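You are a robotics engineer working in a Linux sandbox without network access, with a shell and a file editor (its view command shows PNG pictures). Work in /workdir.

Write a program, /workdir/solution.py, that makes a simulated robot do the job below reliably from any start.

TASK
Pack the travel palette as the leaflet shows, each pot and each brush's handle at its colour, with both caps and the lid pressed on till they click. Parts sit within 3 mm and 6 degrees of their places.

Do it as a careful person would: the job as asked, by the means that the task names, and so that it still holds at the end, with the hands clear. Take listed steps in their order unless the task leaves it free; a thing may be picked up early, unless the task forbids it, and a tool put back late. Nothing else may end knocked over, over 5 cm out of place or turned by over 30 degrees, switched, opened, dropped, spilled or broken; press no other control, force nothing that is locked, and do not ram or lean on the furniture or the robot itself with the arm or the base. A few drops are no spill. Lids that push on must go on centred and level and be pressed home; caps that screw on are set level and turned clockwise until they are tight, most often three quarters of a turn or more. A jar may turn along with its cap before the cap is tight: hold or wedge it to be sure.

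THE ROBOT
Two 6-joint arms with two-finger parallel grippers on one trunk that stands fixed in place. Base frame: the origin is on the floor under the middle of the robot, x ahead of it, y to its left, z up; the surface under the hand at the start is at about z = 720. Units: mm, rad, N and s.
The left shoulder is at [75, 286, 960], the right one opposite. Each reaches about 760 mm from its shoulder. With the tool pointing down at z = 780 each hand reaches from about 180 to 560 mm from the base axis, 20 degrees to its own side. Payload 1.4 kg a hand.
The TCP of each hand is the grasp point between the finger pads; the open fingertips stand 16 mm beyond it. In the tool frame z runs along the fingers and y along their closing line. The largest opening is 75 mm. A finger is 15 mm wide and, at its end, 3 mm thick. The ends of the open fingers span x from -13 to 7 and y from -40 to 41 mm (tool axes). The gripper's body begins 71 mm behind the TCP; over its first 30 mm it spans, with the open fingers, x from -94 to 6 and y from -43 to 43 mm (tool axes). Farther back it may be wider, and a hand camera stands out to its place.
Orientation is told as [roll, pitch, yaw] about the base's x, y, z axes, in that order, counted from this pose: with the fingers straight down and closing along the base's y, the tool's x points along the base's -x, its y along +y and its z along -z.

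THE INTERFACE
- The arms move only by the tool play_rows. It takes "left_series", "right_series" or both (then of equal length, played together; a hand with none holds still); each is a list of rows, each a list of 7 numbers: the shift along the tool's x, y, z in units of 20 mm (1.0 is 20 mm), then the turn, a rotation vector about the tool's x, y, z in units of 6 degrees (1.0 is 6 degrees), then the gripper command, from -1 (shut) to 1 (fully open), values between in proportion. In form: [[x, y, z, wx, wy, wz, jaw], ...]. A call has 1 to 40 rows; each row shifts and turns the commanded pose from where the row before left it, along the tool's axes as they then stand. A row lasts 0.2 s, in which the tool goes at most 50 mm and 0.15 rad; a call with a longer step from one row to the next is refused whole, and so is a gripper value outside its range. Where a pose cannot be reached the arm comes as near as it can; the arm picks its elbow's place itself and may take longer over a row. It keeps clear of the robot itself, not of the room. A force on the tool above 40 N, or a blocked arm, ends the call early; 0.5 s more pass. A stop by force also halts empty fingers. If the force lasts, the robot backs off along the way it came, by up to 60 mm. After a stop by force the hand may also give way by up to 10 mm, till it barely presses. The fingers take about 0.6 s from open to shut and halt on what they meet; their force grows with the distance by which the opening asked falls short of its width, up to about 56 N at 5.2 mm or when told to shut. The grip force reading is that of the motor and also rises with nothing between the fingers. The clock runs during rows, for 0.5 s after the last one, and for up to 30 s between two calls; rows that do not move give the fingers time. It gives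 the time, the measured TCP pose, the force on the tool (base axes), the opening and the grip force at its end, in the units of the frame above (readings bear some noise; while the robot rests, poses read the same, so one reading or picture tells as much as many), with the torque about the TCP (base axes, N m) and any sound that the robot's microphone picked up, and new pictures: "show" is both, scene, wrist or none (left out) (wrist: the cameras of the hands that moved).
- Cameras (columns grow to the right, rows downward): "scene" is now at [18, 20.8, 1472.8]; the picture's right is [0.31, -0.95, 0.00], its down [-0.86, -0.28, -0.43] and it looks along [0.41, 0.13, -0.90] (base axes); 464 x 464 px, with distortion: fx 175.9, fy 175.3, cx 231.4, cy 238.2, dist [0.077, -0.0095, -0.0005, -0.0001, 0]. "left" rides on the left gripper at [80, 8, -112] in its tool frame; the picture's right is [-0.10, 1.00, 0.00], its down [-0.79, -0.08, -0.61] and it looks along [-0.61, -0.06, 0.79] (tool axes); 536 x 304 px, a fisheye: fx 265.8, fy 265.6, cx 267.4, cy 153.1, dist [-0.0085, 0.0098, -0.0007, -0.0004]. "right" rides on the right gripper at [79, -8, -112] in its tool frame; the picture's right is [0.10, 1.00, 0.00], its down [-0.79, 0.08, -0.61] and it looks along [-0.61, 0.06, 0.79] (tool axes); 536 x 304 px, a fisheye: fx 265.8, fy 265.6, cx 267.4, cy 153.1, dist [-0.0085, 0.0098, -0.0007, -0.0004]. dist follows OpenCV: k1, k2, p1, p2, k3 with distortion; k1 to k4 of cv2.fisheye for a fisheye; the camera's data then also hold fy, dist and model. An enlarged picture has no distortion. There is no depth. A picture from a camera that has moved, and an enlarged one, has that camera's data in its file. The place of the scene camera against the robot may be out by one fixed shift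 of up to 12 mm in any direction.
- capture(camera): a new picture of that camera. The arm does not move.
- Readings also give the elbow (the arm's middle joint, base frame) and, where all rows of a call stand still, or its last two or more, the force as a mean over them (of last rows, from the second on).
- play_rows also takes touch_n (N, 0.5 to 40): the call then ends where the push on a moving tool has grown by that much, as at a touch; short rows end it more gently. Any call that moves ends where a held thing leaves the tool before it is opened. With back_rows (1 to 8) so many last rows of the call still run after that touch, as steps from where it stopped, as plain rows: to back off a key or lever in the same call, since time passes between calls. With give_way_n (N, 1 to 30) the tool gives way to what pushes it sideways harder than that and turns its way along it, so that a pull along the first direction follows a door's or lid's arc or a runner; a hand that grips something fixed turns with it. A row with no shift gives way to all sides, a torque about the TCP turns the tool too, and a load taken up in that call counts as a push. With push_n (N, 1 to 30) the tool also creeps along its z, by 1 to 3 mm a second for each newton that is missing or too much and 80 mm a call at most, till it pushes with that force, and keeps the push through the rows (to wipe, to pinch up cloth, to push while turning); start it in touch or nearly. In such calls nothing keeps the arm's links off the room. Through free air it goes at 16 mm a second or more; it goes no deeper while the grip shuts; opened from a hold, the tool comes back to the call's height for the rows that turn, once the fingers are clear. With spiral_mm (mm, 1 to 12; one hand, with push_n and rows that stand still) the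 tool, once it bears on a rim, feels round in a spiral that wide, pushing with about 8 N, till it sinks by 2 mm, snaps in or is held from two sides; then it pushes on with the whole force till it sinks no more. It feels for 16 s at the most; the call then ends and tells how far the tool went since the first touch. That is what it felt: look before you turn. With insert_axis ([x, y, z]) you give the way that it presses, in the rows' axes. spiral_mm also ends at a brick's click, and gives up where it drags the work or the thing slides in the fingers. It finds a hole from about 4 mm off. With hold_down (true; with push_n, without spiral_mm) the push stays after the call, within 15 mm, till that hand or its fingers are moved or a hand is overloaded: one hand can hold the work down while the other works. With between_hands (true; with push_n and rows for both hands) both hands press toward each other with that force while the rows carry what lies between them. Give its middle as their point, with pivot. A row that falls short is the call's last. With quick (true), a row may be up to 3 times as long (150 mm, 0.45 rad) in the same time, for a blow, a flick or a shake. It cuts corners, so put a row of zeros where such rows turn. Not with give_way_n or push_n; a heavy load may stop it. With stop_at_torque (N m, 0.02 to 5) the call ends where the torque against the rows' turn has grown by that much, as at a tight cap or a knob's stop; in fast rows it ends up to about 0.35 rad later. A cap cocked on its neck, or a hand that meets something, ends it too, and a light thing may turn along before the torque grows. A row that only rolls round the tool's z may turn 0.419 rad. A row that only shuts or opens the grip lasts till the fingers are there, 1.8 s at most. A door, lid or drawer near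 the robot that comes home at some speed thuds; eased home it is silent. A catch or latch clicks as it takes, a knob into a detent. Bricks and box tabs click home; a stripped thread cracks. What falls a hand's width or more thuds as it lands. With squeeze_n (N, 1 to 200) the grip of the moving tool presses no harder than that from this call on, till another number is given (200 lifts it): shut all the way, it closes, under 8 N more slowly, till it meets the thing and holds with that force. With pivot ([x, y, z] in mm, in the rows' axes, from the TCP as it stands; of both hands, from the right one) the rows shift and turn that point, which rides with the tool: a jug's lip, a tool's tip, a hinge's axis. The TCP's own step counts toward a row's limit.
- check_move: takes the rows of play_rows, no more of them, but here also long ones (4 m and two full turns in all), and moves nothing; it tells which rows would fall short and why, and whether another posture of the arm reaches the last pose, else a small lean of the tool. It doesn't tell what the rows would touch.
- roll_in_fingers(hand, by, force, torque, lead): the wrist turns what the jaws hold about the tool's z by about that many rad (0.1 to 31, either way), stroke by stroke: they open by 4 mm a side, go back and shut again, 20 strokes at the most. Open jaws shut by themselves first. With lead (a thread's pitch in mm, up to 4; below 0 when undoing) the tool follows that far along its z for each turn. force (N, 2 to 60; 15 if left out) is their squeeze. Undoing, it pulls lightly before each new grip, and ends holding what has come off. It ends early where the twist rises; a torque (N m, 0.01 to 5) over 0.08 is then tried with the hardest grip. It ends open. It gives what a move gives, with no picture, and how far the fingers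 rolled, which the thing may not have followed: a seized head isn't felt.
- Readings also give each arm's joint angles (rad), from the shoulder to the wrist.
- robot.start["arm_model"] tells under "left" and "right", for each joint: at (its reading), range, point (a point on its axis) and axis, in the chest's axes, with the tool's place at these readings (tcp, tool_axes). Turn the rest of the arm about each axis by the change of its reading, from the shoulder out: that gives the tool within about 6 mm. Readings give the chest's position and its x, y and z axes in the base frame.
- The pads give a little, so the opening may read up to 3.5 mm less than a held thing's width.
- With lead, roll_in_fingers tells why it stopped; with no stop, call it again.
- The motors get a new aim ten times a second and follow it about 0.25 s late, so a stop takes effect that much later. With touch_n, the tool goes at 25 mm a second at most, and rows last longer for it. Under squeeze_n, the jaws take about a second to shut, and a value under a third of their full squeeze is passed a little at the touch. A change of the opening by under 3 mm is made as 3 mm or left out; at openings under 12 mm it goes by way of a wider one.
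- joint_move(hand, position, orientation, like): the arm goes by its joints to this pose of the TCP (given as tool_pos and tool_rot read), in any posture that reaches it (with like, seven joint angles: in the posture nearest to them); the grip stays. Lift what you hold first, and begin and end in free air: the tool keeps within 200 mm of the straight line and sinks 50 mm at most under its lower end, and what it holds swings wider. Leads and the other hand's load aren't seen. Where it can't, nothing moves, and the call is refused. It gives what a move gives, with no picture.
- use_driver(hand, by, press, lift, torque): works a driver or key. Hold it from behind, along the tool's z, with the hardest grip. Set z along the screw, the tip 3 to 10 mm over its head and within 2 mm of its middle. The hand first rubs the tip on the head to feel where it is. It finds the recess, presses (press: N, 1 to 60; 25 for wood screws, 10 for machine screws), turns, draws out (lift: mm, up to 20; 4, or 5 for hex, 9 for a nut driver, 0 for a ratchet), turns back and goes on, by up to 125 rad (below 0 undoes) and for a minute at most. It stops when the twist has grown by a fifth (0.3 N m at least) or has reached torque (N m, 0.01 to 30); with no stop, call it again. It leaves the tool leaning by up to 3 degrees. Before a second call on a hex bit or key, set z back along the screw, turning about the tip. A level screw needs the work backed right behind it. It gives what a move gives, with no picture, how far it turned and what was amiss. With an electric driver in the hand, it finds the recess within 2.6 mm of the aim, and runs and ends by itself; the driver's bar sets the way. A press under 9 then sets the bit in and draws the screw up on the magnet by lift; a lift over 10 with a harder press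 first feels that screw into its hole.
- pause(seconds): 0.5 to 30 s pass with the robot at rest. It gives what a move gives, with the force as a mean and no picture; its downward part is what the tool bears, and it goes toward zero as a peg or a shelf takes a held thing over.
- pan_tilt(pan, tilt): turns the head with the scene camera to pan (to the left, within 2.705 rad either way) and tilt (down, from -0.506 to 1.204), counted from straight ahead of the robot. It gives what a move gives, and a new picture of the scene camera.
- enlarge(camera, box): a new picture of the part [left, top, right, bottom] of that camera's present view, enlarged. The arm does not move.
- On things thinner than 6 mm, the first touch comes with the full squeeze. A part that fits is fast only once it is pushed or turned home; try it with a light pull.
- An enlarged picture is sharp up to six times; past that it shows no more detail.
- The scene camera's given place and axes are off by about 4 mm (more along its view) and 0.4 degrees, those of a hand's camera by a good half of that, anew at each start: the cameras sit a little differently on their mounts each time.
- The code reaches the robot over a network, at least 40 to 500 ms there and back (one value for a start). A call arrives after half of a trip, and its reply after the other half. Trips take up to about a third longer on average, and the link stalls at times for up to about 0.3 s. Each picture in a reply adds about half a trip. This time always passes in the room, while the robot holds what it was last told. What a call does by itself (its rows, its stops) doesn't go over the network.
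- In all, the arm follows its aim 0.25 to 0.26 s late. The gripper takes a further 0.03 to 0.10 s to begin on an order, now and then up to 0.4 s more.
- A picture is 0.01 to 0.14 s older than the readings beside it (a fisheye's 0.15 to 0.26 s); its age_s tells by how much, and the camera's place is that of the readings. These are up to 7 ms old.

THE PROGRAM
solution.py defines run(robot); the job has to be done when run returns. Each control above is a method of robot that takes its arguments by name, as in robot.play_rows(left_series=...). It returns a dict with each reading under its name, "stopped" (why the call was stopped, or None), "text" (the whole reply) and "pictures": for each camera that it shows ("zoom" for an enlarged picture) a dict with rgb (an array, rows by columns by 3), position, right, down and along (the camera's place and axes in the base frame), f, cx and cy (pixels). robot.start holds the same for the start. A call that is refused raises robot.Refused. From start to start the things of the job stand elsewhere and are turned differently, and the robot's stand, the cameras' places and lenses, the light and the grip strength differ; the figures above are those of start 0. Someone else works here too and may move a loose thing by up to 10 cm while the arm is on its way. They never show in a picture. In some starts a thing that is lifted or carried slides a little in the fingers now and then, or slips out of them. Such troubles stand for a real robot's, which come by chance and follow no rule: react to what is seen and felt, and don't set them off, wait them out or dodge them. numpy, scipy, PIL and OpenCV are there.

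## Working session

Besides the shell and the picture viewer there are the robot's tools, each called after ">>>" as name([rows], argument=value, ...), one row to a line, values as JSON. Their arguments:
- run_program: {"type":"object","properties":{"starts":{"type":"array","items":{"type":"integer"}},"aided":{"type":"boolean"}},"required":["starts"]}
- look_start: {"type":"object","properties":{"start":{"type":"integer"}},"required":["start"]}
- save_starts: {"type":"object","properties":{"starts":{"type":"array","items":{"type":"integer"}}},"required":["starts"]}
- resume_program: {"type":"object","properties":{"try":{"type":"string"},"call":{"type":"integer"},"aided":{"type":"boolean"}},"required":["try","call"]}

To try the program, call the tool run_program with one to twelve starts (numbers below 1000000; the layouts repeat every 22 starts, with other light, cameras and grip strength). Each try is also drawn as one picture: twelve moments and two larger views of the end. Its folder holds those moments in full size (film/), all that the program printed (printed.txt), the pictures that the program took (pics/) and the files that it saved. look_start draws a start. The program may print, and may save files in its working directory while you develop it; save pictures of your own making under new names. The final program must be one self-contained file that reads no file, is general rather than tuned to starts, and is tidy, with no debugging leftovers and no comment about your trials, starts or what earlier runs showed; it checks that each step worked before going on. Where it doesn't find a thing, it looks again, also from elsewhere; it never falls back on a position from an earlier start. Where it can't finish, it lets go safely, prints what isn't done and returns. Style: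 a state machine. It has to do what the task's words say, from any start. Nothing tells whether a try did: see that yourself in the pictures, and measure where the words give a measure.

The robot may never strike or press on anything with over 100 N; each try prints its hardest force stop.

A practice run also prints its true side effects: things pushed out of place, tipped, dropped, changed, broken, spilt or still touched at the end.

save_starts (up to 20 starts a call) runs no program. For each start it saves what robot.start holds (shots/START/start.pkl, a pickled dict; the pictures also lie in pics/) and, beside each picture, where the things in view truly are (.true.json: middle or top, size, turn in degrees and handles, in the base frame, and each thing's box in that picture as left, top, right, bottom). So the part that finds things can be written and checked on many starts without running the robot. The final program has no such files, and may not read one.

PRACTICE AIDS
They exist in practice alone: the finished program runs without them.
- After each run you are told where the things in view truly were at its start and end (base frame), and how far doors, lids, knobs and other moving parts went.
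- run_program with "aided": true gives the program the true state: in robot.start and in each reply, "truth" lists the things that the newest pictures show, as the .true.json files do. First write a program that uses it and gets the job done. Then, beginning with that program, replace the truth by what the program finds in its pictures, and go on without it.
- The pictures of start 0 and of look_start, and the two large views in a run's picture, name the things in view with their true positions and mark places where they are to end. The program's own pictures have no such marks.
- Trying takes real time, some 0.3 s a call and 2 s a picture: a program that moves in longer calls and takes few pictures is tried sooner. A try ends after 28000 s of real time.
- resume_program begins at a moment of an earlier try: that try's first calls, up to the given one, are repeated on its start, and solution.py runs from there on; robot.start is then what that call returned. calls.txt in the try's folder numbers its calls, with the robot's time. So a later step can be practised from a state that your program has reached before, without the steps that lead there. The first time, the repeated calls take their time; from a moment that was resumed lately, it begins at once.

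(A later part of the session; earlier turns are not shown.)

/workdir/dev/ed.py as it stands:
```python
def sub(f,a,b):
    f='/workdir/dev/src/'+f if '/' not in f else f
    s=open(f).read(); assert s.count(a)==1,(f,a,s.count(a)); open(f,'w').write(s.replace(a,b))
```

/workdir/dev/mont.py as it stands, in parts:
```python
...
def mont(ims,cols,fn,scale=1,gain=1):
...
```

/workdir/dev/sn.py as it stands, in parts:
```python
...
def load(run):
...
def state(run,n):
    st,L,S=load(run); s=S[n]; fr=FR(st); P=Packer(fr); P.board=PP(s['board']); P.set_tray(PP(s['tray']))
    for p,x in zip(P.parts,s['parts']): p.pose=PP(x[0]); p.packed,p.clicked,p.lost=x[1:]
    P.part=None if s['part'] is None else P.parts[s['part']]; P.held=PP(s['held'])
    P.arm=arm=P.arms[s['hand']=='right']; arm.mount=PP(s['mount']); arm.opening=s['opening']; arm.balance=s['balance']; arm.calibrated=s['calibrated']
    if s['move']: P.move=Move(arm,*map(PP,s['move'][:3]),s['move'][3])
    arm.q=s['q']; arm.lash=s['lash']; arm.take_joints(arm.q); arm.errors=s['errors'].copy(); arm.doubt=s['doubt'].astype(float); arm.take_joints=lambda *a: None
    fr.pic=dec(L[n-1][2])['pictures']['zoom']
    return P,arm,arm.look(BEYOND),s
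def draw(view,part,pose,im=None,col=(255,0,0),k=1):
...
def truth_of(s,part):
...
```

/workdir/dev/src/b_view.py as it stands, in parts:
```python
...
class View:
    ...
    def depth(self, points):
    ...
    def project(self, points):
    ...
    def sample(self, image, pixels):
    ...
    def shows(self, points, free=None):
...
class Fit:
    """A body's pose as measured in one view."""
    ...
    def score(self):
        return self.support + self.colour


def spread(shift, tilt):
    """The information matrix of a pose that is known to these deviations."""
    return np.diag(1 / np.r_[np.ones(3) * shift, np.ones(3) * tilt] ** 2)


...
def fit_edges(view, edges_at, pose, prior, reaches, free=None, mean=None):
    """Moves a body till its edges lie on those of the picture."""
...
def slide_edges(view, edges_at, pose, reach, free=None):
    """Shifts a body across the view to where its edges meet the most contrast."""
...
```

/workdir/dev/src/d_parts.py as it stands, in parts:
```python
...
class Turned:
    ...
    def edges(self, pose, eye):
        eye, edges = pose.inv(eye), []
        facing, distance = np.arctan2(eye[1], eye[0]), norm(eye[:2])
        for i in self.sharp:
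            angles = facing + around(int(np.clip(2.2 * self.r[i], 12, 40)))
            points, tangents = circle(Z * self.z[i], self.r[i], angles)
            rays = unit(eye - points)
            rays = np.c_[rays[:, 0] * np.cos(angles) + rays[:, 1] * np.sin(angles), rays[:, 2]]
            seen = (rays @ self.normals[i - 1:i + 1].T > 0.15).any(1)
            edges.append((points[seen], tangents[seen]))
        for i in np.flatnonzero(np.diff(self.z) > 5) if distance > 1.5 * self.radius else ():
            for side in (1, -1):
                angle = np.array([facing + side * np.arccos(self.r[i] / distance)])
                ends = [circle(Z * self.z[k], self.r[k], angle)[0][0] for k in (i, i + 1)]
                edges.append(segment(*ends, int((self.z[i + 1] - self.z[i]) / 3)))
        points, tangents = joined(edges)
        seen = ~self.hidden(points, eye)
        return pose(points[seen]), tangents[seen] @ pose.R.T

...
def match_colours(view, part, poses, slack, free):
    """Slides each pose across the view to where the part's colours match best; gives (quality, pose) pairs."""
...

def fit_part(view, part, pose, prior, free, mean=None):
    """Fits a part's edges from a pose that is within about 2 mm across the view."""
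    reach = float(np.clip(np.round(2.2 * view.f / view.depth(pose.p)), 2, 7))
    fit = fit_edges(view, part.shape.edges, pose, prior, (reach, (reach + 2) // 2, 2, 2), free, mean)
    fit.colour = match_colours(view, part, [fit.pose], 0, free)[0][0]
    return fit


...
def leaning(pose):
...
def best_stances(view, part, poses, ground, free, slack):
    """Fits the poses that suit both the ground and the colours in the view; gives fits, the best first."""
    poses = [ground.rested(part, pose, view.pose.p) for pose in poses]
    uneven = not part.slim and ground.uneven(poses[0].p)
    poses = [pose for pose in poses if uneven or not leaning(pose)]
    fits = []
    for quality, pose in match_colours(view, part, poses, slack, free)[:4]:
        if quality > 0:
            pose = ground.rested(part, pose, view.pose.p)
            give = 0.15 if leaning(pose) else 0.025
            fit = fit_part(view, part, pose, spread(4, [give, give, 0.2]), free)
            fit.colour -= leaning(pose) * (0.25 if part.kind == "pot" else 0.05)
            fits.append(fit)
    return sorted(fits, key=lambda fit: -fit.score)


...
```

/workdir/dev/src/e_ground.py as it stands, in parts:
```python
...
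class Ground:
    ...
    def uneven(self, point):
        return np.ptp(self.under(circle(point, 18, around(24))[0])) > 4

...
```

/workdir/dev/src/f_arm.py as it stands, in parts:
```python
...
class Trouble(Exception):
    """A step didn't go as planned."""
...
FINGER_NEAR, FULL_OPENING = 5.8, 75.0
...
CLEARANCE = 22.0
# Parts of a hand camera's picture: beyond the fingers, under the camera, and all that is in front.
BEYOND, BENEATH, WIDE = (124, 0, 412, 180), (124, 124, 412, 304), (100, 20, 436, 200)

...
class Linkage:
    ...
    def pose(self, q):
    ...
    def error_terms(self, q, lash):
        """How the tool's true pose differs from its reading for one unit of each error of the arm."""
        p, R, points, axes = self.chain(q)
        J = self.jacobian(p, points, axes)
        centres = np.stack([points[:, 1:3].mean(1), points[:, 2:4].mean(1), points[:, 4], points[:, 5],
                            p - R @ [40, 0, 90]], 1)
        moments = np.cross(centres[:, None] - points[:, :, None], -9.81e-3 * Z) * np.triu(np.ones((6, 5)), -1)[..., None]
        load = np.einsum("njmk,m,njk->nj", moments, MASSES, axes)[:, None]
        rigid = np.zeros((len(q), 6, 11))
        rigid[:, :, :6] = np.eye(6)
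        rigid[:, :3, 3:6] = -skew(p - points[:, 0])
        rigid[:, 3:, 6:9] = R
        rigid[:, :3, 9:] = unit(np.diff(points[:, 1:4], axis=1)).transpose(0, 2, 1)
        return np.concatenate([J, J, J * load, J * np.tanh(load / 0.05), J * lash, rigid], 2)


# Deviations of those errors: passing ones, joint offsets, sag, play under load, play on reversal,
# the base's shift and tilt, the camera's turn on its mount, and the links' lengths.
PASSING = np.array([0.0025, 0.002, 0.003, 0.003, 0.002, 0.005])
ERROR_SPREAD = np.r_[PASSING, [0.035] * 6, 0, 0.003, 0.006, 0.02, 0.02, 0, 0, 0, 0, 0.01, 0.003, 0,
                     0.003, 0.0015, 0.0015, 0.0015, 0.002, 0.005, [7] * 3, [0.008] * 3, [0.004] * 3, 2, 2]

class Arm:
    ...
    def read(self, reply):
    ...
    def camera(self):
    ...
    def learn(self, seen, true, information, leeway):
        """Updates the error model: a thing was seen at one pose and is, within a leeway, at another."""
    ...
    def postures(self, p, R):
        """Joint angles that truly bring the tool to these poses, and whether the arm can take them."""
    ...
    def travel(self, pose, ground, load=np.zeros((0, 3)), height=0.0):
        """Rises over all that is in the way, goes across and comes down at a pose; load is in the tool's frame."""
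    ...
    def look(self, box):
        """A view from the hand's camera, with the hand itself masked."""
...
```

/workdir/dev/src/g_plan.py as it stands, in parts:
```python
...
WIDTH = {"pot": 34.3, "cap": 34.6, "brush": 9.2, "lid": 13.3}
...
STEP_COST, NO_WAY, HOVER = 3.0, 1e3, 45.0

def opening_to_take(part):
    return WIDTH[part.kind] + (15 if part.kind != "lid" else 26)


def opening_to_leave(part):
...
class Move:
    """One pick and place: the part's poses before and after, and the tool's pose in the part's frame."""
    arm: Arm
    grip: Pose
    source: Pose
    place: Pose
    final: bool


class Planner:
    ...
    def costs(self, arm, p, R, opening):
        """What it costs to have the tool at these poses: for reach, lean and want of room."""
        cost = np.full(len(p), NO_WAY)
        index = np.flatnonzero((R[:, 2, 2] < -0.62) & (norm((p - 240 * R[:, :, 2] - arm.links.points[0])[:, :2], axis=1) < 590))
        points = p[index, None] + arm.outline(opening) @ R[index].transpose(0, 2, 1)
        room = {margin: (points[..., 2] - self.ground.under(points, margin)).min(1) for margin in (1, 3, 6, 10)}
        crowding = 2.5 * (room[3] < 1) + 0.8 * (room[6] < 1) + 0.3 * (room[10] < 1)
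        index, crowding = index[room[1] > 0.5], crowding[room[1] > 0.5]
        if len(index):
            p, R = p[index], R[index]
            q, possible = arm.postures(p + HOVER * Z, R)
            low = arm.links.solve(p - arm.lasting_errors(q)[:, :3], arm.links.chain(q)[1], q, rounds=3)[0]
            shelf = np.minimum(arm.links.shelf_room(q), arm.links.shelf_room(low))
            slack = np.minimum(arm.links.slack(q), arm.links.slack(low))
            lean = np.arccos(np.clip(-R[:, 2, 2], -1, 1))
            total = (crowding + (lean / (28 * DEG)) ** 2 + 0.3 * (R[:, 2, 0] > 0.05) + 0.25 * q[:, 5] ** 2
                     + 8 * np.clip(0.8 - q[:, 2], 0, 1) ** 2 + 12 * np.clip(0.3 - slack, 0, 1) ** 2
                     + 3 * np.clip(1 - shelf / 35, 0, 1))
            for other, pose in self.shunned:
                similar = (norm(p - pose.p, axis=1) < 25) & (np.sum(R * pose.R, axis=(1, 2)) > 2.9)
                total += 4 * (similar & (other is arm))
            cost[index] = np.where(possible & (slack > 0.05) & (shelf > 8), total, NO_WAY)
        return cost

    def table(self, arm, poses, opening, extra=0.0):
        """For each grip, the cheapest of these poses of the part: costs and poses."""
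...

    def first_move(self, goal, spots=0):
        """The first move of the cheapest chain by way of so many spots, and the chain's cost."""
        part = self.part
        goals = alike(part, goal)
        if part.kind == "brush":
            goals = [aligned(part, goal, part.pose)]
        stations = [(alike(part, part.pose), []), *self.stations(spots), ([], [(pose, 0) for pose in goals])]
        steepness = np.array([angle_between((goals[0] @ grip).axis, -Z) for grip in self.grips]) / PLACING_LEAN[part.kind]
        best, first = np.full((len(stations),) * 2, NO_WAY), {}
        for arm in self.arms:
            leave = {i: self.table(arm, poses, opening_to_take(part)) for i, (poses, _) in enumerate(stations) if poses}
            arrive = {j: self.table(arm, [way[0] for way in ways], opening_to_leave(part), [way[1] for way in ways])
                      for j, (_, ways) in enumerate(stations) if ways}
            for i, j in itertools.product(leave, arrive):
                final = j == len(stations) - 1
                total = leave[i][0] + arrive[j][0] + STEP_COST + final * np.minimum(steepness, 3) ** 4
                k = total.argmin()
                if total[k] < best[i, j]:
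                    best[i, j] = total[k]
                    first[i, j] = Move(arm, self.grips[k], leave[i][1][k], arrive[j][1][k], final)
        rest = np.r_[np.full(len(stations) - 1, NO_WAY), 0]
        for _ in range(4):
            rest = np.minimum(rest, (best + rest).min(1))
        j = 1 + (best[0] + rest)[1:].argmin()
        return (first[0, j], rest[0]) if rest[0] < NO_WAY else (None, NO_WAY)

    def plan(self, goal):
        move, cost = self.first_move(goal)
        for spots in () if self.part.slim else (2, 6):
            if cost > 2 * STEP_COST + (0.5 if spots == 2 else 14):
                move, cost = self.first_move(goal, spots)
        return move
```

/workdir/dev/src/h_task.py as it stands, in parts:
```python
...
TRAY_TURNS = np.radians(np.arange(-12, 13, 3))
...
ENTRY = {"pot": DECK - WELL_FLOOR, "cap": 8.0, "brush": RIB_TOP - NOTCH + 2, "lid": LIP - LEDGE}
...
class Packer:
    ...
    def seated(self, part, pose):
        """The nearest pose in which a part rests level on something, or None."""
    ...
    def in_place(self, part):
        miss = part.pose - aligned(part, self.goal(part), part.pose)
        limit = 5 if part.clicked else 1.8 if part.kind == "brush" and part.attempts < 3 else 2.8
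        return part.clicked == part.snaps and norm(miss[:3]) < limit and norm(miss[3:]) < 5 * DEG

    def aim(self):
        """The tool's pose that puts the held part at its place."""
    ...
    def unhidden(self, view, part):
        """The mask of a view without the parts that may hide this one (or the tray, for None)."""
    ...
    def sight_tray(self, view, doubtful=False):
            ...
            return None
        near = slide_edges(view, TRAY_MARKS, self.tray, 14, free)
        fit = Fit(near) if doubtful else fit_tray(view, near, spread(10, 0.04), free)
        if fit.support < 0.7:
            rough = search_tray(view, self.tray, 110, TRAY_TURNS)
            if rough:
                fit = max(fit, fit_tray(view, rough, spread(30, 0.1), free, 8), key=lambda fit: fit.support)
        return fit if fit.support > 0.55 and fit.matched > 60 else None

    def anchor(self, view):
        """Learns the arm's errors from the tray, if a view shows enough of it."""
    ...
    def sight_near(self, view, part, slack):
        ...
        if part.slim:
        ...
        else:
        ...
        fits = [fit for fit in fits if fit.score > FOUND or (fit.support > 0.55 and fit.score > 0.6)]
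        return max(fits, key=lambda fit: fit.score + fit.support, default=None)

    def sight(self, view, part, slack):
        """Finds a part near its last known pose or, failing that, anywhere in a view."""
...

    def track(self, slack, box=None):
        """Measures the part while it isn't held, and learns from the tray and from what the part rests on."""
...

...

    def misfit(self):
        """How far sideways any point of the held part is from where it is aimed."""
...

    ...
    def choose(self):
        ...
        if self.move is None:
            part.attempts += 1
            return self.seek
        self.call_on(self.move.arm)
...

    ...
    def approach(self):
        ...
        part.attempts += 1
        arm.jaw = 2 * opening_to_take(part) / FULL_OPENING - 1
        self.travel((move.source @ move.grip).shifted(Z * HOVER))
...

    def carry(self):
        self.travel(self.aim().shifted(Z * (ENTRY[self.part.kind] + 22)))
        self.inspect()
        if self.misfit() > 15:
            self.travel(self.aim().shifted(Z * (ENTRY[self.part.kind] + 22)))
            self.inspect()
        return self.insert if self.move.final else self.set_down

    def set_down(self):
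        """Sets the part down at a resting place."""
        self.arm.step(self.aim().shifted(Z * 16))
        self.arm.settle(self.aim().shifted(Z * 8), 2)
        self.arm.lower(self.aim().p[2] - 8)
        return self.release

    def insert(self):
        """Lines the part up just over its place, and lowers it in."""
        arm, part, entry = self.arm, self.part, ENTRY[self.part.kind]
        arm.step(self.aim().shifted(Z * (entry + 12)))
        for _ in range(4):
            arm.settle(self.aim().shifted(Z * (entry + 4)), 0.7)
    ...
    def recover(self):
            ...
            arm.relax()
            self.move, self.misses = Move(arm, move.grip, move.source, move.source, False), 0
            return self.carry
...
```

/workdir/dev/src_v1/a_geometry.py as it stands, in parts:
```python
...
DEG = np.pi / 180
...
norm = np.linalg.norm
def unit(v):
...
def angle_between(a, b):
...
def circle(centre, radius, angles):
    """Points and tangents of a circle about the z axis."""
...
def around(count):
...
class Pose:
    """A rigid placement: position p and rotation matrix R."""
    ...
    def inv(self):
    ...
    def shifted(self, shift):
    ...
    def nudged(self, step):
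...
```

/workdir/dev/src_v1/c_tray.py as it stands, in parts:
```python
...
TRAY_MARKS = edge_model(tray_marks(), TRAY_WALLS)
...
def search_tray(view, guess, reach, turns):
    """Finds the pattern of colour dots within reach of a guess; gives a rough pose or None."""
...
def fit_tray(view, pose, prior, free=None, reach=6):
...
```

```bash
cd /workdir/dev; cp -r src src_v2a; cat > p1.py <<'E'
from ed import sub
# boxes
sub('f_arm.py','''# Parts of a hand camera's picture: beyond the fingers, under the camera, and all that is in front.
BEYOND, BENEATH, WIDE = (124, 0, 412, 180), (124, 124, 412, 304), (100, 20, 436, 200)''','''# Parts of a hand camera's picture that show the fingers and what lies under the camera.
CLOSE, WIDE = (124, 0, 412, 180), (80, 0, 456, 180)''')
# error model
sub('f_arm.py','rigid = np.zeros((len(q), 6, 11))','rigid = np.zeros((len(q), 6, 14))')
sub('f_arm.py','''        rigid[:, 3:, 6:9] = R
        rigid[:, :3, 9:] = unit(np.diff(points[:, 1:4], axis=1)).transpose(0, 2, 1)
        return np.concatenate([J, J, J * load, J * np.tanh(load / 0.05), J * lash, rigid], 2)''','''        rigid[:, 3:, 6:9] = rigid[:, :3, 9:12] = R
        rigid[:, :3, 12:] = unit(np.diff(points[:, 1:4], axis=1)).transpose(0, 2, 1)
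        ripples = [J * wave(2 * q[:, None]) for wave in (np.sin, np.cos)]
        return np.concatenate([J, J, J * load, J * np.tanh(load / 0.05), J * lash, *ripples, rigid], 2)''')
sub('f_arm.py','''# the base's shift and tilt, the camera's turn on its mount, and the links' lengths.''','''# ripple, the base's shift and tilt, the hand's turn and shift on the wrist, and the links' lengths.''')
sub('f_arm.py','''0.003, 0.0015, 0.0015, 0.0015, 0.002, 0.005, [7] * 3, [0.008] * 3, [0.004] * 3, 2, 2]''','''0.003, 0.0015, 0.0015, 0.0015, 0.002, 0.005, [0.003] * 12,
                     [7] * 3, [0.008] * 3, [0.004] * 3, [1.5] * 3, 2, 2]''')
# merit
sub('b_view.py','''        return self.support + self.colour
''','''        return self.support + self.colour

    @property
    def merit(self):
        """Ranks poses of the same thing: one that explains more edges is better."""
        return self.score + self.support + 0.4 * np.log(1 + self.matched)
''')
sub('d_parts.py','''def fit_part(view, part, pose, prior, free, mean=None):
    """Fits a part's edges from a pose that is within about 2 mm across the view."""
    reach = float(np.clip(np.round(2.2 * view.f / view.depth(pose.p)), 2, 7))
    fit = fit_edges(view, part.shape.edges, pose, prior, (reach, (reach + 2) // 2, 2, 2), free, mean)
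''','''def handle_end(view, part, pose, free):
    """By how much a brush lies farther along its axis than a pose has it, going by its handle's end."""
    shifts = np.arange(-22, 22, 0.5)
    points = pose(np.outer(part.shape.z[0] + shifts, Z))
    if not view.shows(points, free).all():
        return 0.0
    pixels = view.project(points)
    colours = np.sqrt(view.sample(view.rgb, pixels) + 10) * 20
    ends = np.arange(8, len(shifts) - 16)
    step = norm(colours[ends + 2] - colours[ends - 2], axis=1)
    paint = view.sample(view.paint(part.paint), pixels)
    inside, outside = (paint[ends[:, None] + span].mean(1) for span in (np.arange(2, 16), np.arange(-8, -1)))
    likeness = step * (inside + 0.1) * (1.2 - outside)
    return shifts[ends[likeness.argmax()]] if likeness.max() > 5 else 0.0


def fit_part(view, part, pose, prior, free, mean=None):
    """Fits a part's edges from a pose that is within about 2 mm across the view."""
    reach = float(np.clip(np.round(2.2 * view.f / view.depth(pose.p)), 2, 7))
    fit = fit_edges(view, part.shape.edges, pose, prior, (reach, (reach + 2) // 2, 2, 2), free, mean)
    if part.kind == "brush":
        shift = fit.pose.axis * handle_end(view, part, fit.pose, free)
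        mean = (mean or pose).shifted(shift)
        fit = fit_edges(view, part.shape.edges, fit.pose.shifted(shift), prior, (2, 2), free, mean)
''')
sub('d_parts.py','''match_colours(view, part, poses, slack, free)[:4]:''','''match_colours(view, part, poses, slack, free)[:9 if part.kind == "cap" else 4]:''')
sub('d_parts.py','''            fits.append(fit)
    return sorted(fits, key=lambda fit: -fit.score)''','''            fits.append(fit)
    return sorted(fits, key=lambda fit: -fit.merit)''')
sub('e_ground.py','circle(point, 18, around(24))','circle(point, 24, around(24))')
# planner
sub('g_plan.py','''def opening_to_take(part):
    return WIDTH[part.kind] + (15 if part.kind != "lid" else 26)
''','''def opening_to_take(part):
    return WIDTH[part.kind] + (15 if part.kind != "lid" else 26)
''')
sub('g_plan.py','''    place: Pose
    final: bool
''','''    place: Pose
    final: bool
    opening: float
''')
sub('g_plan.py','''    def first_move(self, goal, spots=0):''','''    def first_move(self, goal, opening, spots=0):''')
sub('g_plan.py','''leave = {i: self.table(arm, poses, opening_to_take(part)) for i, (poses, _) in enumerate(stations) if poses}''','''leave = {i: self.table(arm, poses, opening_to_take(part) if i else opening)
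                     for i, (poses, _) in enumerate(stations) if poses}''')
sub('g_plan.py','''                total = leave[i][0] + arrive[j][0] + STEP_COST + final * np.minimum(steepness, 3) ** 4
''','''                total = leave[i][0] + arrive[j][0] + STEP_COST
                total += final * (np.minimum(steepness, 3) ** 4 + 12 * (i == 0 and leaning(part.pose)))
''')
sub('g_plan.py','arrive[j][1][k], final)','arrive[j][1][k], final, opening)')
sub('g_plan.py','''        move, cost = self.first_move(goal)
        for spots in () if self.part.slim else (2, 6):
            if cost > 2 * STEP_COST + (0.5 if spots == 2 else 14):
                move, cost = self.first_move(goal, spots)
        return move
''','''        """The next move toward a goal, with the fingers less wide open where there is no other way; or None."""
        for opening in (opening_to_take(self.part), opening_to_leave(self.part)):
            move, cost = self.first_move(goal, opening)
            for spots in () if self.part.slim else (2, 6):
                if cost > 2 * STEP_COST + (0.5 if spots == 2 else 14):
                    move, cost = self.first_move(goal, opening, spots)
            if move:
                return move
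''')
sub('g_plan.py','8 * np.clip(0.8 - q[:, 2], 0, 1) ** 2','10 * np.clip(0.95 - q[:, 2], 0, 1) ** 2')
# task
sub('h_task.py','''        limit = 5 if part.clicked else 1.8 if part.kind == "brush" and part.attempts < 3 else 2.8
        return part.clicked == part.snaps and norm(miss[:3]) < limit and norm(miss[3:]) < 5 * DEG
''','''        if part.snaps:
            return part.clicked and norm(miss[:2]) < 12
        return norm(miss[:3]) < (2 if part.slim and part.attempts < 3 else 2.8) and norm(miss[3:]) < 5 * DEG
''')
sub('h_task.py','''        near = slide_edges(view, TRAY_MARKS, self.tray, 14, free)
        fit = Fit(near) if doubtful else fit_tray(view, near, spread(10, 0.04), free)
        if fit.support < 0.7:
            rough = search_tray(view, self.tray, 110, TRAY_TURNS)
            if rough:
                fit = max(fit, fit_tray(view, rough, spread(30, 0.1), free, 8), key=lambda fit: fit.support)
        return fit if fit.support > 0.55 and fit.matched > 60 else None
''','''        fits = [Fit(self.tray)]
        for reach in () if doubtful else (14, 50):
            if fits[-1].support < 0.72:
                near = slide_edges(view, TRAY_MARKS, self.tray, reach, free)
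                fits.append(fit_tray(view, near, spread(10, 0.04), free))
        rough = fits[-1].support < 0.72 and search_tray(view, self.tray, 110, TRAY_TURNS)
        if rough:
            fits.append(fit_tray(view, rough, spread(30, 0.1), free, 8))
        fit = max(fits, key=lambda fit: fit.support)
        return fit if fit.support > 0.55 and fit.matched > 60 else None
''')
sub('h_task.py','key=lambda fit: fit.score + fit.support, default=None)','key=lambda fit: fit.merit, default=None)')
s=open('src/h_task.py').read()
a=s.index('    def track(self'); b=s.index('    def misfit(self')
s=s[:a]+'''    def track(self, slack, box=CLOSE):
        """Measures the part while it isn't held, and learns from the tray or from what the part rests on."""
        arm, part = self.arm, self.part
        view = arm.look(box)
        anchored = self.anchor(view)
        fit = self.sight(view, part, slack)
        part.lost = fit is None
        if part.lost:
            return False
        known, part.pose = part.pose, fit.pose
        free = self.unhidden(view, part)
        fit = fit_part(view, part, fit.pose, spread(10, 0.1), free)
        in_hand, rest = arm.tool.inv @ fit.pose, self.seated(part, fit.pose)
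        if rest and not anchored and part.kind != "brush":
            stayed = known is not None and norm(rest.p - known.p) < 12 and not part.slim
            across, tilt = 3 if stayed else 300, 0.05 if part.slim else 0.015
            arm.learn(fit.pose, Pose([*(known if stayed else rest).p[:2], rest.p[2]], rest.R), fit.information,
                      np.array([across, across, 1, tilt, tilt, 3]))
            view.pose = arm.camera
        part.pose = arm.tool @ in_hand
        rest = self.seated(part, part.pose)
        if rest:
            level = fit_part(view, part, part.pose, spread([8, 8, 0.05], [0.001, 0.001, 0.1]), free, rest)
            part.pose = level.pose if level.support > fit.support - 0.15 else part.pose
        return True

    def sight_held(self, view):
        """Finds the held part: as it was, slid in the fingers, or turned in them too, the simpler the likelier."""
        part, tool, fits = self.part, self.arm.tool, []
        expected, axes = tool @ self.held, np.kron(np.eye(2), tool.R)
        roll = 0.001 if part.kind == "lid" else 0.01
        for angles, slide, pitch, handicap in (((), 1, 0.001, 0), ((0,), 4, 0.001, 0.12), ((-22, -9, 9, 22), 4, 0.15, 0.45)):
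            prior = axes @ spread([slide, 0.3, slide], [roll, pitch, roll]) @ axes.T
            poses = [expected.nudged(np.r_[0, 0, 0, tool.R[:, 1] * angle * DEG]) for angle in angles]
            for start in [expected] + [pose for pose in poses for _, pose in match_colours(view, part, [pose], 10, view.free)]:
                fit = fit_part(view, part, start, prior, view.free, expected)
                fit.colour -= handicap
                fits.append(fit)
        return max(fits, key=lambda fit: fit.merit)

    def inspect(self):
        """Measures the held part and the tray; tells whether the tray was seen."""
        arm, part = self.arm, self.part
        view = arm.look(CLOSE)
        fit = self.sight_held(view)
        if fit.support > 0.5:
            self.held = arm.tool.inv @ fit.pose
        part.pose = arm.tool @ self.held
        anchored = self.anchor(view) or (self.move.final and self.anchor(arm.look(WIDE)))
        part.pose = arm.tool @ self.held
        return anchored

'''+s[b:]
a=s.index('    def carry(self'); b=s.index('    def set_down(self')
s=s[:a]+'''    def carry(self):
        """Takes the part to over its place, high enough to clear the neighbours if the arm is off."""
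        arm, part, hover = self.arm, self.part, Z * (ENTRY[self.part.kind] + 32)
        self.travel(self.aim().shifted(hover))
        anchored = self.inspect()
        for _ in range(2):
            if self.misfit() > 6:
                (self.travel if self.misfit() > 25 else arm.step)(self.aim().shifted(hover))
                anchored = self.inspect()
        if not self.move.final:
            return self.set_down
        if not anchored and part.attempts < 3:
            raise Trouble("the tray isn't in sight")
        if not arm.postures(self.aim().p[None], self.aim().R[None])[1][0]:
            raise Trouble("the %s can't be put in as it is held" % part.name)
        return self.insert

'''+s[b:]
open('src/h_task.py','w').write(s)
sub('h_task.py','arm.jaw = 2 * opening_to_take(part) / FULL_OPENING - 1','arm.jaw = 2 * move.opening / FULL_OPENING - 1')
sub('h_task.py','Move(arm, move.grip, move.source, move.source, False), 0','Move(arm, move.grip, move.source, move.source, False, move.opening), 0')
sub('h_task.py','''            part.attempts += 1
            return self.seek''','''            part.attempts += 3
            return self.seek''')
sub('h_task.py','''        arm.step(self.aim().shifted(Z * (entry + 12)))
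''','''        arm.step(self.aim().shifted(Z * (entry + 12)), 8)
''')
sub('/workdir/dev/sn.py','arm.look(BEYOND)','arm.look(CLOSE)')
sub('/workdir/dev/sn.py',"s['move'][3])","s['move'][3],50)")
sub('/workdir/dev/sn.py',"arm.errors=s['errors'].copy(); arm.doubt=s['doubt'].astype(float);","ix=np.arange(len(arm.errors)) if len(s['errors'])==len(arm.errors) else np.r_[0:30,42:51,54,55]; arm.errors[ix]=s['errors']; arm.doubt*=1e-6; arm.doubt[np.ix_(ix,ix)]=s['doubt'];")
E
python p1.py; cat > t12.py <<'E'
"""in-hand test: false alarms and detection of synthetic slides"""
from sn import *
import collections
res=collections.defaultdict(list); rng=np.random.default_rng(0)
for run in sys.argv[1:]:
    st,L,S=load(run); ref=None; k=0
    for n,s in S.items():
        if s['held'] is None: ref=None; continue
        if ref is None: ref=s['held']; k=0
        k+=1
        if k>2 or tuple(L[n-1][1]['box'])!=CLOSE: continue
        P,arm,v,s=state(run,n); part=P.part; P.held=Pose(*ref); t=time.time(); f=P.sight_held(v); dt=time.time()-t; base=arm.tool.inv@f.pose; d=base-Pose(*ref)
        if norm(d[:3])>2 or abs(d[4])>.02 or f.support<.6: print(run[4:],n,part.name,np.r_[d[:3],np.degrees(d[3:])].round(1),'s%.2f'%f.support,'tilt',truth_of(s,part).get('tilt'))
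        for name,e in dict(z5=[0,0,-5,0,0,0],x3=[3,0,-2,0,0,0],p10=[0,0,-2,0,rng.choice([-1,1])*10*DEG,0],p20=[0,0,0,0,rng.choice([-1,1])*20*DEG,0]).items():
            P.held=base.nudged(np.array(e,float)); g=arm.tool.inv@P.sight_held(v).pose; d=g-base; res[part.kind,name].append((abs(d[0]),abs(d[2]),abs(d[4])/DEG))
for k in sorted(res): r=np.array(res[k]); print(k,len(r),'med',np.median(r,0).round(1),'bad %.2f'%np.mean((r[:,0]>1.2)|(r[:,2]>3)))
print(dt)
E
export OMP_NUM_THREADS=1; time (python t12.py 016_start13 016_start1 016_start5 > o1.txt & python t12.py 016_start20 016_start4 016_start11 > o2.txt; wait); cat o1.txt o2.txt
```

```text
start13 676 white pot cap [-1.2  0.1  0.  -0.1  2.2 -0. ] s0.94 tilt 0
start13 681 white pot cap [-2.7  0.   2.1  0.   0.   0. ] s0.81 tilt 3
start5 400 white pot cap [ 0.4  0.2 -0.4  0.   2.9  0. ] s0.90 tilt 3
start5 434 blue pot cap [ 2.3  0.  -0.4  0.  -0.  -0. ] s0.92 tilt 0
('cap', 'p10') 14 med [0.6 0.7 1.3] bad 0.36
('cap', 'p20') 14 med [ 0.6  0.4 16.9] bad 0.57
('cap', 'x3') 14 med [0.4 0.8 0. ] bad 0.29
('cap', 'z5') 14 med [0.4 0.6 0. ] bad 0.14
('pot', 'p10') 55 med [0.2 0.2 0.7] bad 0.05
('pot', 'p20') 55 med [0.1 0.2 0.6] bad 0.07
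('pot', 'x3') 55 med [0.1 0.2 0. ] bad 0.02
('pot', 'z5') 55 med [0.1 0.2 0. ] bad 0.02
0.05192375183105469
start20 191 raw sienna pot [-2.5 -0.3 -1.2 -0.1 -0.  -0.2] s0.81 tilt 89
start20 398 blue pot cap [ 0.   0.2  2.   0.  -0.   0. ] s0.79 tilt 25
start20 403 blue pot cap [-0.5  0.3  2.5  0.  -2.4  0. ] s1.00 tilt 24
start20 589 blue pot cap [-0.4 -0.2  0.9  0.  -2.2  0.1] s0.94 tilt 9
start4 65 cadmium red pot [-1.4 -0.  -2.   0.2 -0.  -0.1] s0.87 tilt 1
start4 70 cadmium red pot [-1.4 -0.  -2.1  0.2 -0.  -0.1] s0.91 tilt 0
start4 301 lemon yellow pot [-1.5 -0.1 -1.9 -0.2  0.  -0. ] s0.88 tilt 0
start4 306 lemon yellow pot [-1.4 -0.1 -2.  -0.2  0.  -0. ] s0.88 tilt 0
start11 343 blue pot cap [ 1.  -0.2 -0.9  0.   1.8 -0. ] s0.97 tilt 0
start11 473 sable brush [ 3.  -0.1  0.6  0.   0.  -0.2] s0.98 tilt 90
('brush', 'p10') 1 med [0.2 3.5 1.3] bad 0.00
('brush', 'p20') 1 med [0.1 4.9 3.3] bad 1.00
('brush', 'x3') 1 med [2.5 1.8 0. ] bad 1.00
('brush', 'z5') 1 med [0.5 4.3 0. ] bad 0.00
('cap', 'p10') 17 med [0.3 0.4 1.4] bad 0.41
('cap', 'p20') 17 med [ 0.3  0.5 16.4] bad 0.65
('cap', 'x3') 17 med [0.2 0.3 0. ] bad 0.18
('cap', 'z5') 17 med [0.3 0.4 0. ] bad 0.35
('pot', 'p10') 58 med [0.1 0.1 0.7] bad 0.07
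('pot', 'p20') 58 med [0.1 0.1 0.6] bad 0.02
('pot', 'x3') 58 med [0.1 0.3 0. ] bad 0.02
('pot', 'z5') 58 med [0.1 0.2 0. ] bad 0.07
0.1349782943725586
real	0m32.667s
user	0m59.432s
sys	0m0.643s
```

```bash
cd /workdir/dev; cat > e29.py <<'E'
from sn import *
ims=[]
for it in sys.argv[1:]:
    r,n=it.split(':'); run='016_start'+r if '_' not in r else r; n=int(n)
    P,arm,v,s=state(run,n); part=P.part; f=P.sight_held(v) if P.held else Fit(part.pose)
    c=v.project(f.pose.p).astype(int); k=3; r=66
    im=draw(v,part,f.pose,k=k); im=cv2.copyMakeBorder(im,r*k,r*k,r*k,r*k,0); ims.append(lab(im[c[1]*k:(c[1]+2*r)*k,c[0]*k:(c[0]+2*r)*k].copy(),'%s s%.2f m%d'%(it,f.support,f.matched)))
mont(ims,4,'m.png')
E
OMP_NUM_THREADS=1 python e29.py 13:676 13:681 5:400 5:434 20:398 20:403 20:589 11:343
```

```text
(no output)
```

View /workdir/pics/m.png

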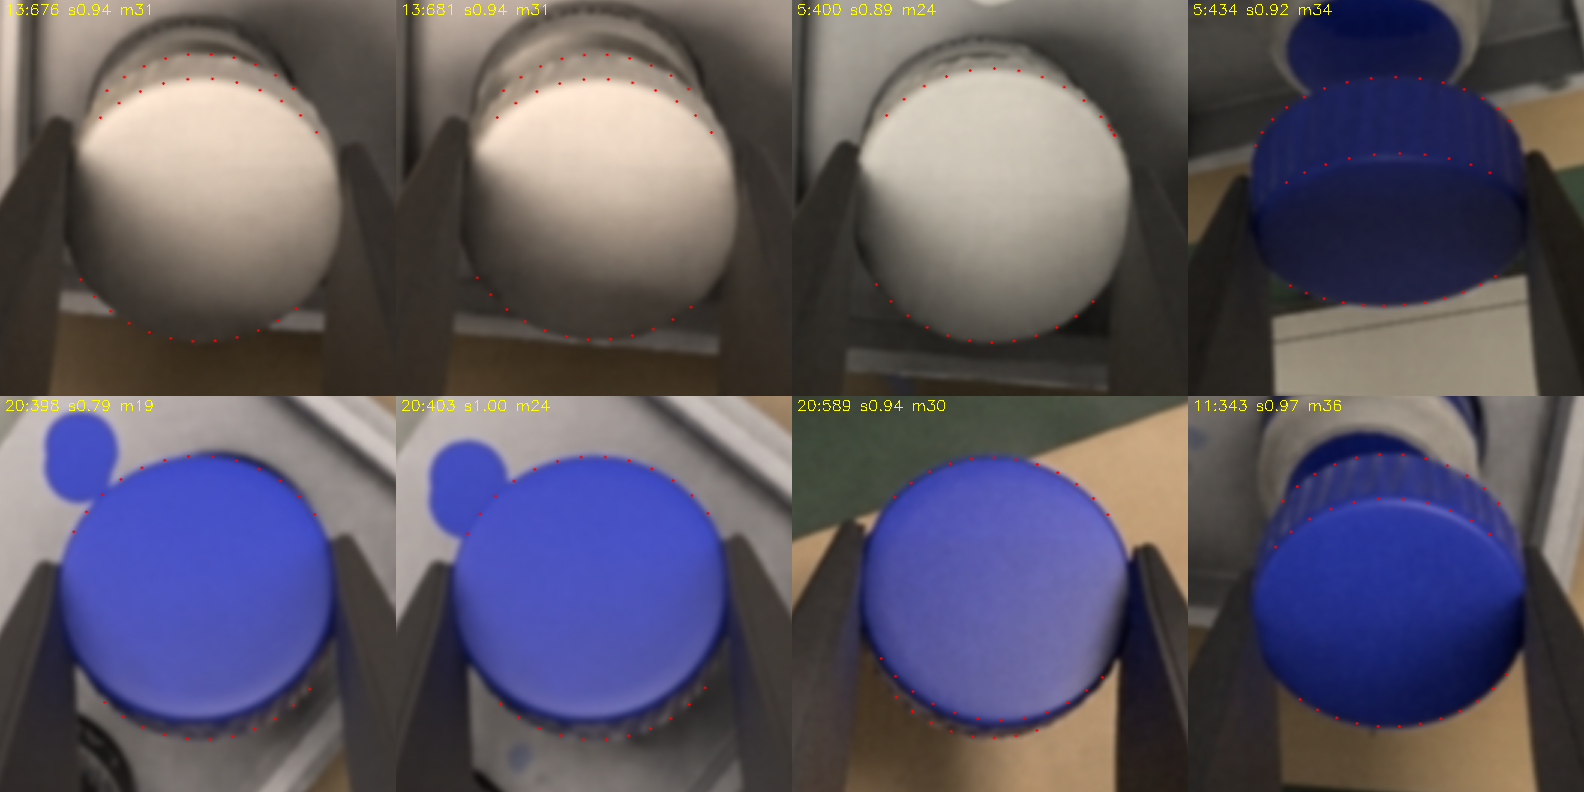

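```bash
cd /workdir/dev; cat > p2.py <<'E'
from ed import sub
s=open('src/h_task.py').read()
a=s.index('    def sight_held(self'); b=s.index('    def inspect(self')
s=s[:a]+'''    def sight_held(self, view):
        """Finds the held part: as it was, slid in the fingers, or turned in them too; the simpler, the likelier."""
        part, tool = self.part, self.arm.tool
        expected, axes = tool @ self.held, np.kron(np.eye(2), tool.R)

        def fits(starts, slide, pitch):
            roll = 0.001 if part.kind == "lid" else 0.01
            prior = axes @ spread([slide, 0.3, slide], [roll, pitch, roll]) @ axes.T
            return [fit_part(view, part, start, prior, view.free, expected) for start in starts]

        def slid(angles):
            poses = [expected.nudged(np.r_[0, 0, 0, tool.R[:, 1] * angle * DEG]) for angle in angles]
            return [pose for _, pose in match_colours(view, part, poses, 10, view.free)]
        dropped = [expected.shifted(-Z * drop) for drop in (0, 3, 6)]
        options = [(fit, 0) for fit in fits([expected], 1, 0.001)]
        options += [(fit, 0.12) for fit in fits(dropped + slid([0]), 4, 0.001)]
        options += [(fit, 0.25 if part.kind == "cap" else 0.45) for fit in fits(slid(range(-25, 26, 10)), 4, 0.15)
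                    if norm((fit.pose - expected)[3:]) > 5 * DEG]
        return max(options, key=lambda option: option[0].merit - option[1])[0]

'''+s[b:]
open('src/h_task.py','w').write(s)
sub('d_parts.py','around(int(np.clip(2.2 * self.r[i], 12, 40)))','around(int(np.clip(3 * self.r[i], 14, 52)))')
E
python p2.py; export OMP_NUM_THREADS=1; (python t12.py 016_start13 016_start1 016_start5 > o1.txt & python t12.py 016_start20 016_start4 016_start11 > o2.txt; wait); cat o1.txt o2.txt
```

```text
start13 681 white pot cap [-2.6  0.1  1.9  0.   0.   0. ] s0.81 tilt 3
start13 786 blue pot cap [ 1.8  0.  -2.5  0.1 -0.  -0. ] s0.88 tilt 1
start5 395 white pot cap [ 1.9 -0.1 -1.9 -0.1 -0.  -0. ] s0.83 tilt 0
('cap', 'p10') 14 med [0.5 0.8 1.2] bad 0.43
('cap', 'p20') 14 med [0.3 0.4 0.9] bad 0.43
('cap', 'x3') 14 med [0.3 0.6 0. ] bad 0.29
('cap', 'z5') 14 med [0.3 0.5 0. ] bad 0.07
('pot', 'p10') 55 med [0.1 0.1 0.6] bad 0.11
('pot', 'p20') 55 med [0.1 0.1 0.6] bad 0.09
('pot', 'x3') 55 med [0.1 0.2 0. ] bad 0.04
('pot', 'z5') 55 med [0.1 0.2 0. ] bad 0.00
0.07720422744750977
start20 191 raw sienna pot [-2.3 -0.3 -1.4 -0.1 -0.  -0.4] s0.79 tilt 89
start20 403 blue pot cap [ -3.2  -0.2   7.3  -0.1 -23.8  -0.1] s0.89 tilt 24
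start4 65 cadmium red pot [-1.4 -0.  -2.   0.2 -0.  -0.1] s0.86 tilt 1
start4 70 cadmium red pot [-1.4 -0.  -2.1  0.2 -0.  -0.1] s0.89 tilt 0
start4 301 lemon yellow pot [-1.5 -0.1 -1.7 -0.1  0.   0. ] s0.91 tilt 0
start4 306 lemon yellow pot [-1.4 -0.1 -2.  -0.1  0.  -0. ] s0.88 tilt 0
start11 317 blue pot cap [ -0.6  -0.1   1.7  -0.  -28.3  -0. ] s0.94 tilt 24
start11 473 sable brush [ 3.1 -0.2  0.7  0.   0.  -0.2] s1.00 tilt 90
('brush', 'p10') 1 med [0.2 3.5 1.1] bad 0.00
('brush', 'p20') 1 med [0.2 0.4 1. ] bad 0.00
('brush', 'x3') 1 med [2.5 1.9 0. ] bad 1.00
('brush', 'z5') 1 med [0.4 4.3 0. ] bad 0.00
('cap', 'p10') 17 med [0.6 0.9 2. ] bad 0.47
('cap', 'p20') 17 med [0.5 0.7 2.7] bad 0.47
('cap', 'x3') 17 med [0.2 0.5 0. ] bad 0.24
('cap', 'z5') 17 med [0.2 0.3 0. ] bad 0.06
('pot', 'p10') 58 med [0.1 0.1 0.6] bad 0.03
('pot', 'p20') 58 med [0.1 0.1 0.6] bad 0.09
('pot', 'x3') 58 med [0.4 0.7 0. ] bad 0.09
('pot', 'z5') 58 med [0.1 0.2 0. ] bad 0.00
0.19531917572021484
```

```bash
cd /workdir/dev; cat > t13.py <<'E'
"""track test against the truth"""
from sn import *
import collections
res=collections.defaultdict(list)
for run in sys.argv[1:]:
    st,L,S=load(run); off=None; seeks=0
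    for n,s in S.items():
        if s['held'] is not None or not s['calibrated']: continue
        w=[x for x in s['where'] if x in('approach','grasp','verify','seek')]
        if not w: continue
        seeks+=w[0]=='seek'
        if w[0]=='seek' and seeks>2: continue
        P,arm,v,s=state(run,n); part=P.part; t=truth_of(s,part); arm.look=lambda box:v
        if off is None: off=P.board.p-np.array(next(x['truth']['palette tray']['centre'] for x in S.values() if 'palette tray' in x['truth'])); off[2]=0
        ok=P.track({'grasp':6,'verify':8}.get(w[0],22))
        if not ok: print(run[4:],n,part.name,w[0],'NONE'); continue
        e=part.pose.p-off-np.array(t['centre']); tilt=np.degrees(angle_between(part.pose.axis,Z)); box=tuple(L[n-1][1]['box'])==CLOSE
        if part.kind=='lid': e[2]-=16
        if part.kind=='pot' and part.paint in('white','blue'): e[2]-=2
        res[part.kind,box,w[0]].append(e)
        if abs(tilt-t.get('tilt',0))>4 and part.kind!='brush' or norm(e)>5: print(run[4:],n,part.name,w[0],box,e.round(1),'tilt %.0f'%tilt,t.get('tilt'))
for k in sorted(res): r=np.array(res[k]); print(k,len(r),'rms',np.sqrt((r**2).mean(0)).round(1))
E
export OMP_NUM_THREADS=1; time (python t13.py 016_start13 016_start1 016_start5 > o1.txt & python t13.py 016_start20 016_start4 016_start11 > o2.txt; wait); cat o1.txt o2.txt | cut -c1-120
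```

```text
start13 236 lamp black pot verify True [4.6 5.5 0.6] tilt 0 0
start13 260 cobalt blue pot verify True [4.6 5.  0.2] tilt 0 0
start13 263 cobalt blue pot approach True [4.8 5.3 0.2] tilt 0 0
start13 266 cobalt blue pot grasp True [2.5 4.4 0.2] tilt 0 0
start13 446 cobalt blue pot verify True [5.1 4.8 0.3] tilt 0 0
start13 448 cobalt blue pot approach True [4.8 5.2 0.2] tilt 0 0
start13 451 cobalt blue pot grasp True [3.3 4.6 0.2] tilt 0 0
start13 480 cobalt blue pot verify True [4.5 5.3 0.6] tilt 0 0
start13 516 lemon yellow pot verify True [3.9 4.5 0.6] tilt 0 0
start13 558 raw sienna pot verify True [4.6 4.6 0.6] tilt 0 0
start13 592 burnt sienna pot verify True [4.9 5.3 0.6] tilt 0 0
start13 664 titanium white pot verify True [5.3 5.2 0.6] tilt 0 0
start13 731 white pot cap verify True [5.2 5.  0.2] tilt 0 0
start13 736 blue pot cap grasp True [ 2.6  5.4 -0.3] tilt 0 0
start13 753 blue pot cap verify True [ 3.8  7.  -0.3] tilt 0 0
start13 843 short flat brush seek False [-5.4  0.2  0.2] tilt 90 90
start13 845 short flat brush seek False [-5.4  0.2  0.2] tilt 90 90
start13 851 short flat brush approach False [-8.3 -1.3  7.3] tilt 90 90
start1 79 lamp black pot approach True [-2.4 -5.8  0.3] tilt 0 0
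start1 82 lamp black pot grasp True [-1.6 -4.8  0.3] tilt 0 0
start1 343 white pot cap approach True [-0.9 -1.   2. ] tilt 16 21Traceback (most recent call last):
  File "/workdir/dev/t13.py", line 15, in <module>
    ok=P.track({'grasp':6,'verify':8}.get(w[0],22))
  File "<string>", line 1578, in track
  File "<string>", line 1566, in sight
  File "<string>", line 1560, in sight_near
  File "<string>", line 703, in best_stances
  File "<string>", line 602, in match_colours
IndexError: list index out of range
Traceback (most recent call last):
  File "/workdir/dev/t13.py", line 15, in <module>
    ok=P.track({'grasp':6,'verify':8}.get(w[0],22))
  File "<string>", line 1578, in track
  File "<string>", line 1566, in sight
  File "<string>", line 1560, in sight_near
  File "<string>", line 703, in best_stances
  File "<string>", line 602, in match_colours
IndexError: list index out of range

real	0m13.956s
user	0m17.412s
sys	0m0.490s
```

```bash
cd /workdir/dev; cat > p3.py <<'E'
from ed import sub
sub('d_parts.py','''    uneven = not part.slim and ground.uneven(poses[0].p)
    poses = [pose for pose in poses if uneven or not leaning(pose)]
''','''    if not ground.uneven(poses[0].p):
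        poses = [pose for pose in poses if not leaning(pose)] or poses
''')
E
python p3.py; sed -i "s/if off is None: off=.*/off=P.tray.p-np.array(s['truth']['palette tray']['centre']); off[2]=0/" t13.py; export OMP_NUM_THREADS=1; time (python t13.py 016_start13 016_start1 016_start5 > o1.txt & python t13.py 016_start20 016_start4 016_start11 > o2.txt; wait); grep -v "start13 .* pot " o1.txt | cut -c1-120; cut -c1-120 o2.txt
```

```text
start13 843 short flat brush seek False [-5.7  0.6  0.2] tilt 90 90
start13 845 short flat brush seek False [-5.6  0.5  0.2] tilt 90 90
start13 851 short flat brush approach False [-8.6 -0.9  7.3] tilt 90 90
start1 79 lamp black pot approach True [-2.4 -5.8  0.3] tilt 0 0
start1 82 lamp black pot grasp True [-1.6 -4.8  0.3] tilt 0 0
start1 343 white pot cap approach True [-0.9 -1.   2. ] tilt 16 21
start1 365 white pot cap verify True [-2.3  1.2  2.5] tilt 12 0
start1 503 short flat brush seek False [-5.   0.1  0.2] tilt 90 90
start5 618 lid verify False [ 0.2 -2.9 -0.6] tilt 5 0
('brush', False, 'approach') 7 rms [4.  1.2 2.8]
('brush', False, 'grasp') 7 rms [1.7 1.3 0.2]
('brush', False, 'seek') 6 rms [4.4 0.3 0.2]
('brush', False, 'verify') 6 rms [2.1 0.4 0.2]
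('cap', True, 'approach') 11 rms [2.8 1.5 0.7]
('cap', True, 'grasp') 10 rms [2.  1.7 0.7]
('cap', True, 'verify') 9 rms [1.2 0.9 0.8]
('lid', False, 'approach') 2 rms [1.3 3.2 0.4]
('lid', False, 'grasp') 1 rms [0.  0.9 0. ]
('lid', False, 'verify') 1 rms [0.2 2.9 0.6]
('pot', True, 'approach') 33 rms [2.4 2.7 0.3]
('pot', True, 'grasp') 33 rms [2.2 2.7 0.3]
('pot', True, 'verify') 31 rms [0.4 0.4 0.6]
start20 390 blue pot cap grasp True [-1.1  0.8  3.5] tilt 1 27
start20 556 blue pot cap verify True [-0.9 -1.8  4. ] tilt 2 27
start20 559 blue pot cap approach True [-0.3 -4.9 -3.1] tilt 26 27
start20 562 blue pot cap seek False [-0.3 -5.7  0.1] tilt 25 27
start20 567 blue pot cap grasp NONE
start20 578 blue pot cap approach True [-0.  -4.6 -2.7] tilt 26 27
start20 581 blue pot cap grasp True [-0.6 -4.4 -2.6] tilt 29 27
start4 218 cobalt blue pot grasp True [-5.8 -1.4  0.2] tilt 0 0
start4 340 raw sienna pot verify True [-4.7 -3.3  0.3] tilt 0 0
start4 343 raw sienna pot approach True [-5.1  0.2  0.2] tilt 0 0
start4 582 short flat brush approach False [-6.1  0.2  0.2] tilt 90 90
start4 605 short flat brush verify False [ 5.6 -0.2 -5. ] tilt 91 90
start4 607 short flat brush seek False [ -4.3  -2.  -10.7] tilt 84 90
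start4 609 short flat brush seek False [ -3.1  -2.2 -11.2] tilt 83 90
start11 307 blue pot cap approach True [ 0.4 -4.3  5. ] tilt 1 26
start11 310 blue pot cap grasp True [ 0.6 -3.4  3.8] tilt 1 26
start11 546 lid verify False [1.  7.1 8. ] tilt 0 0
start11 548 lid approach False [1.1 3.  8. ] tilt 0 0
start11 551 lid grasp False [1.2 9.6 8.6] tilt 2 0
start11 619 lid verify False [-1.4  7.4  8. ] tilt 0 0
('brush', False, 'approach') 7 rms [2.5 0.6 0.2]
('brush', False, 'grasp') 6 rms [1.4 0.8 1.3]
('brush', False, 'seek') 3 rms [4.2 1.7 9. ]
('brush', False, 'verify') 6 rms [2.9 0.2 2.1]
('cap', False, 'seek') 3 rms [1.1 4.5 1. ]
('cap', True, 'approach') 14 rms [1.8 2.9 2.1]
('cap', True, 'grasp') 10 rms [2.2 2.1 1.9]
('cap', True, 'verify') 10 rms [1.2 1.8 1.3]
('lid', False, 'approach') 3 rms [1.4 1.9 5.1]
('lid', False, 'grasp') 2 rms [1.  6.9 6.1]
('lid', False, 'verify') 2 rms [1.2 7.3 8. ]
('pot', True, 'approach') 37 rms [2.  1.6 0.3]
('pot', True, 'grasp') 34 rms [2.3 1.8 0.3]
('pot', True, 'verify') 34 rms [1.2 1.4 0.6]
real	0m28.049s
user	0m51.328s
sys	0m1.039s
```

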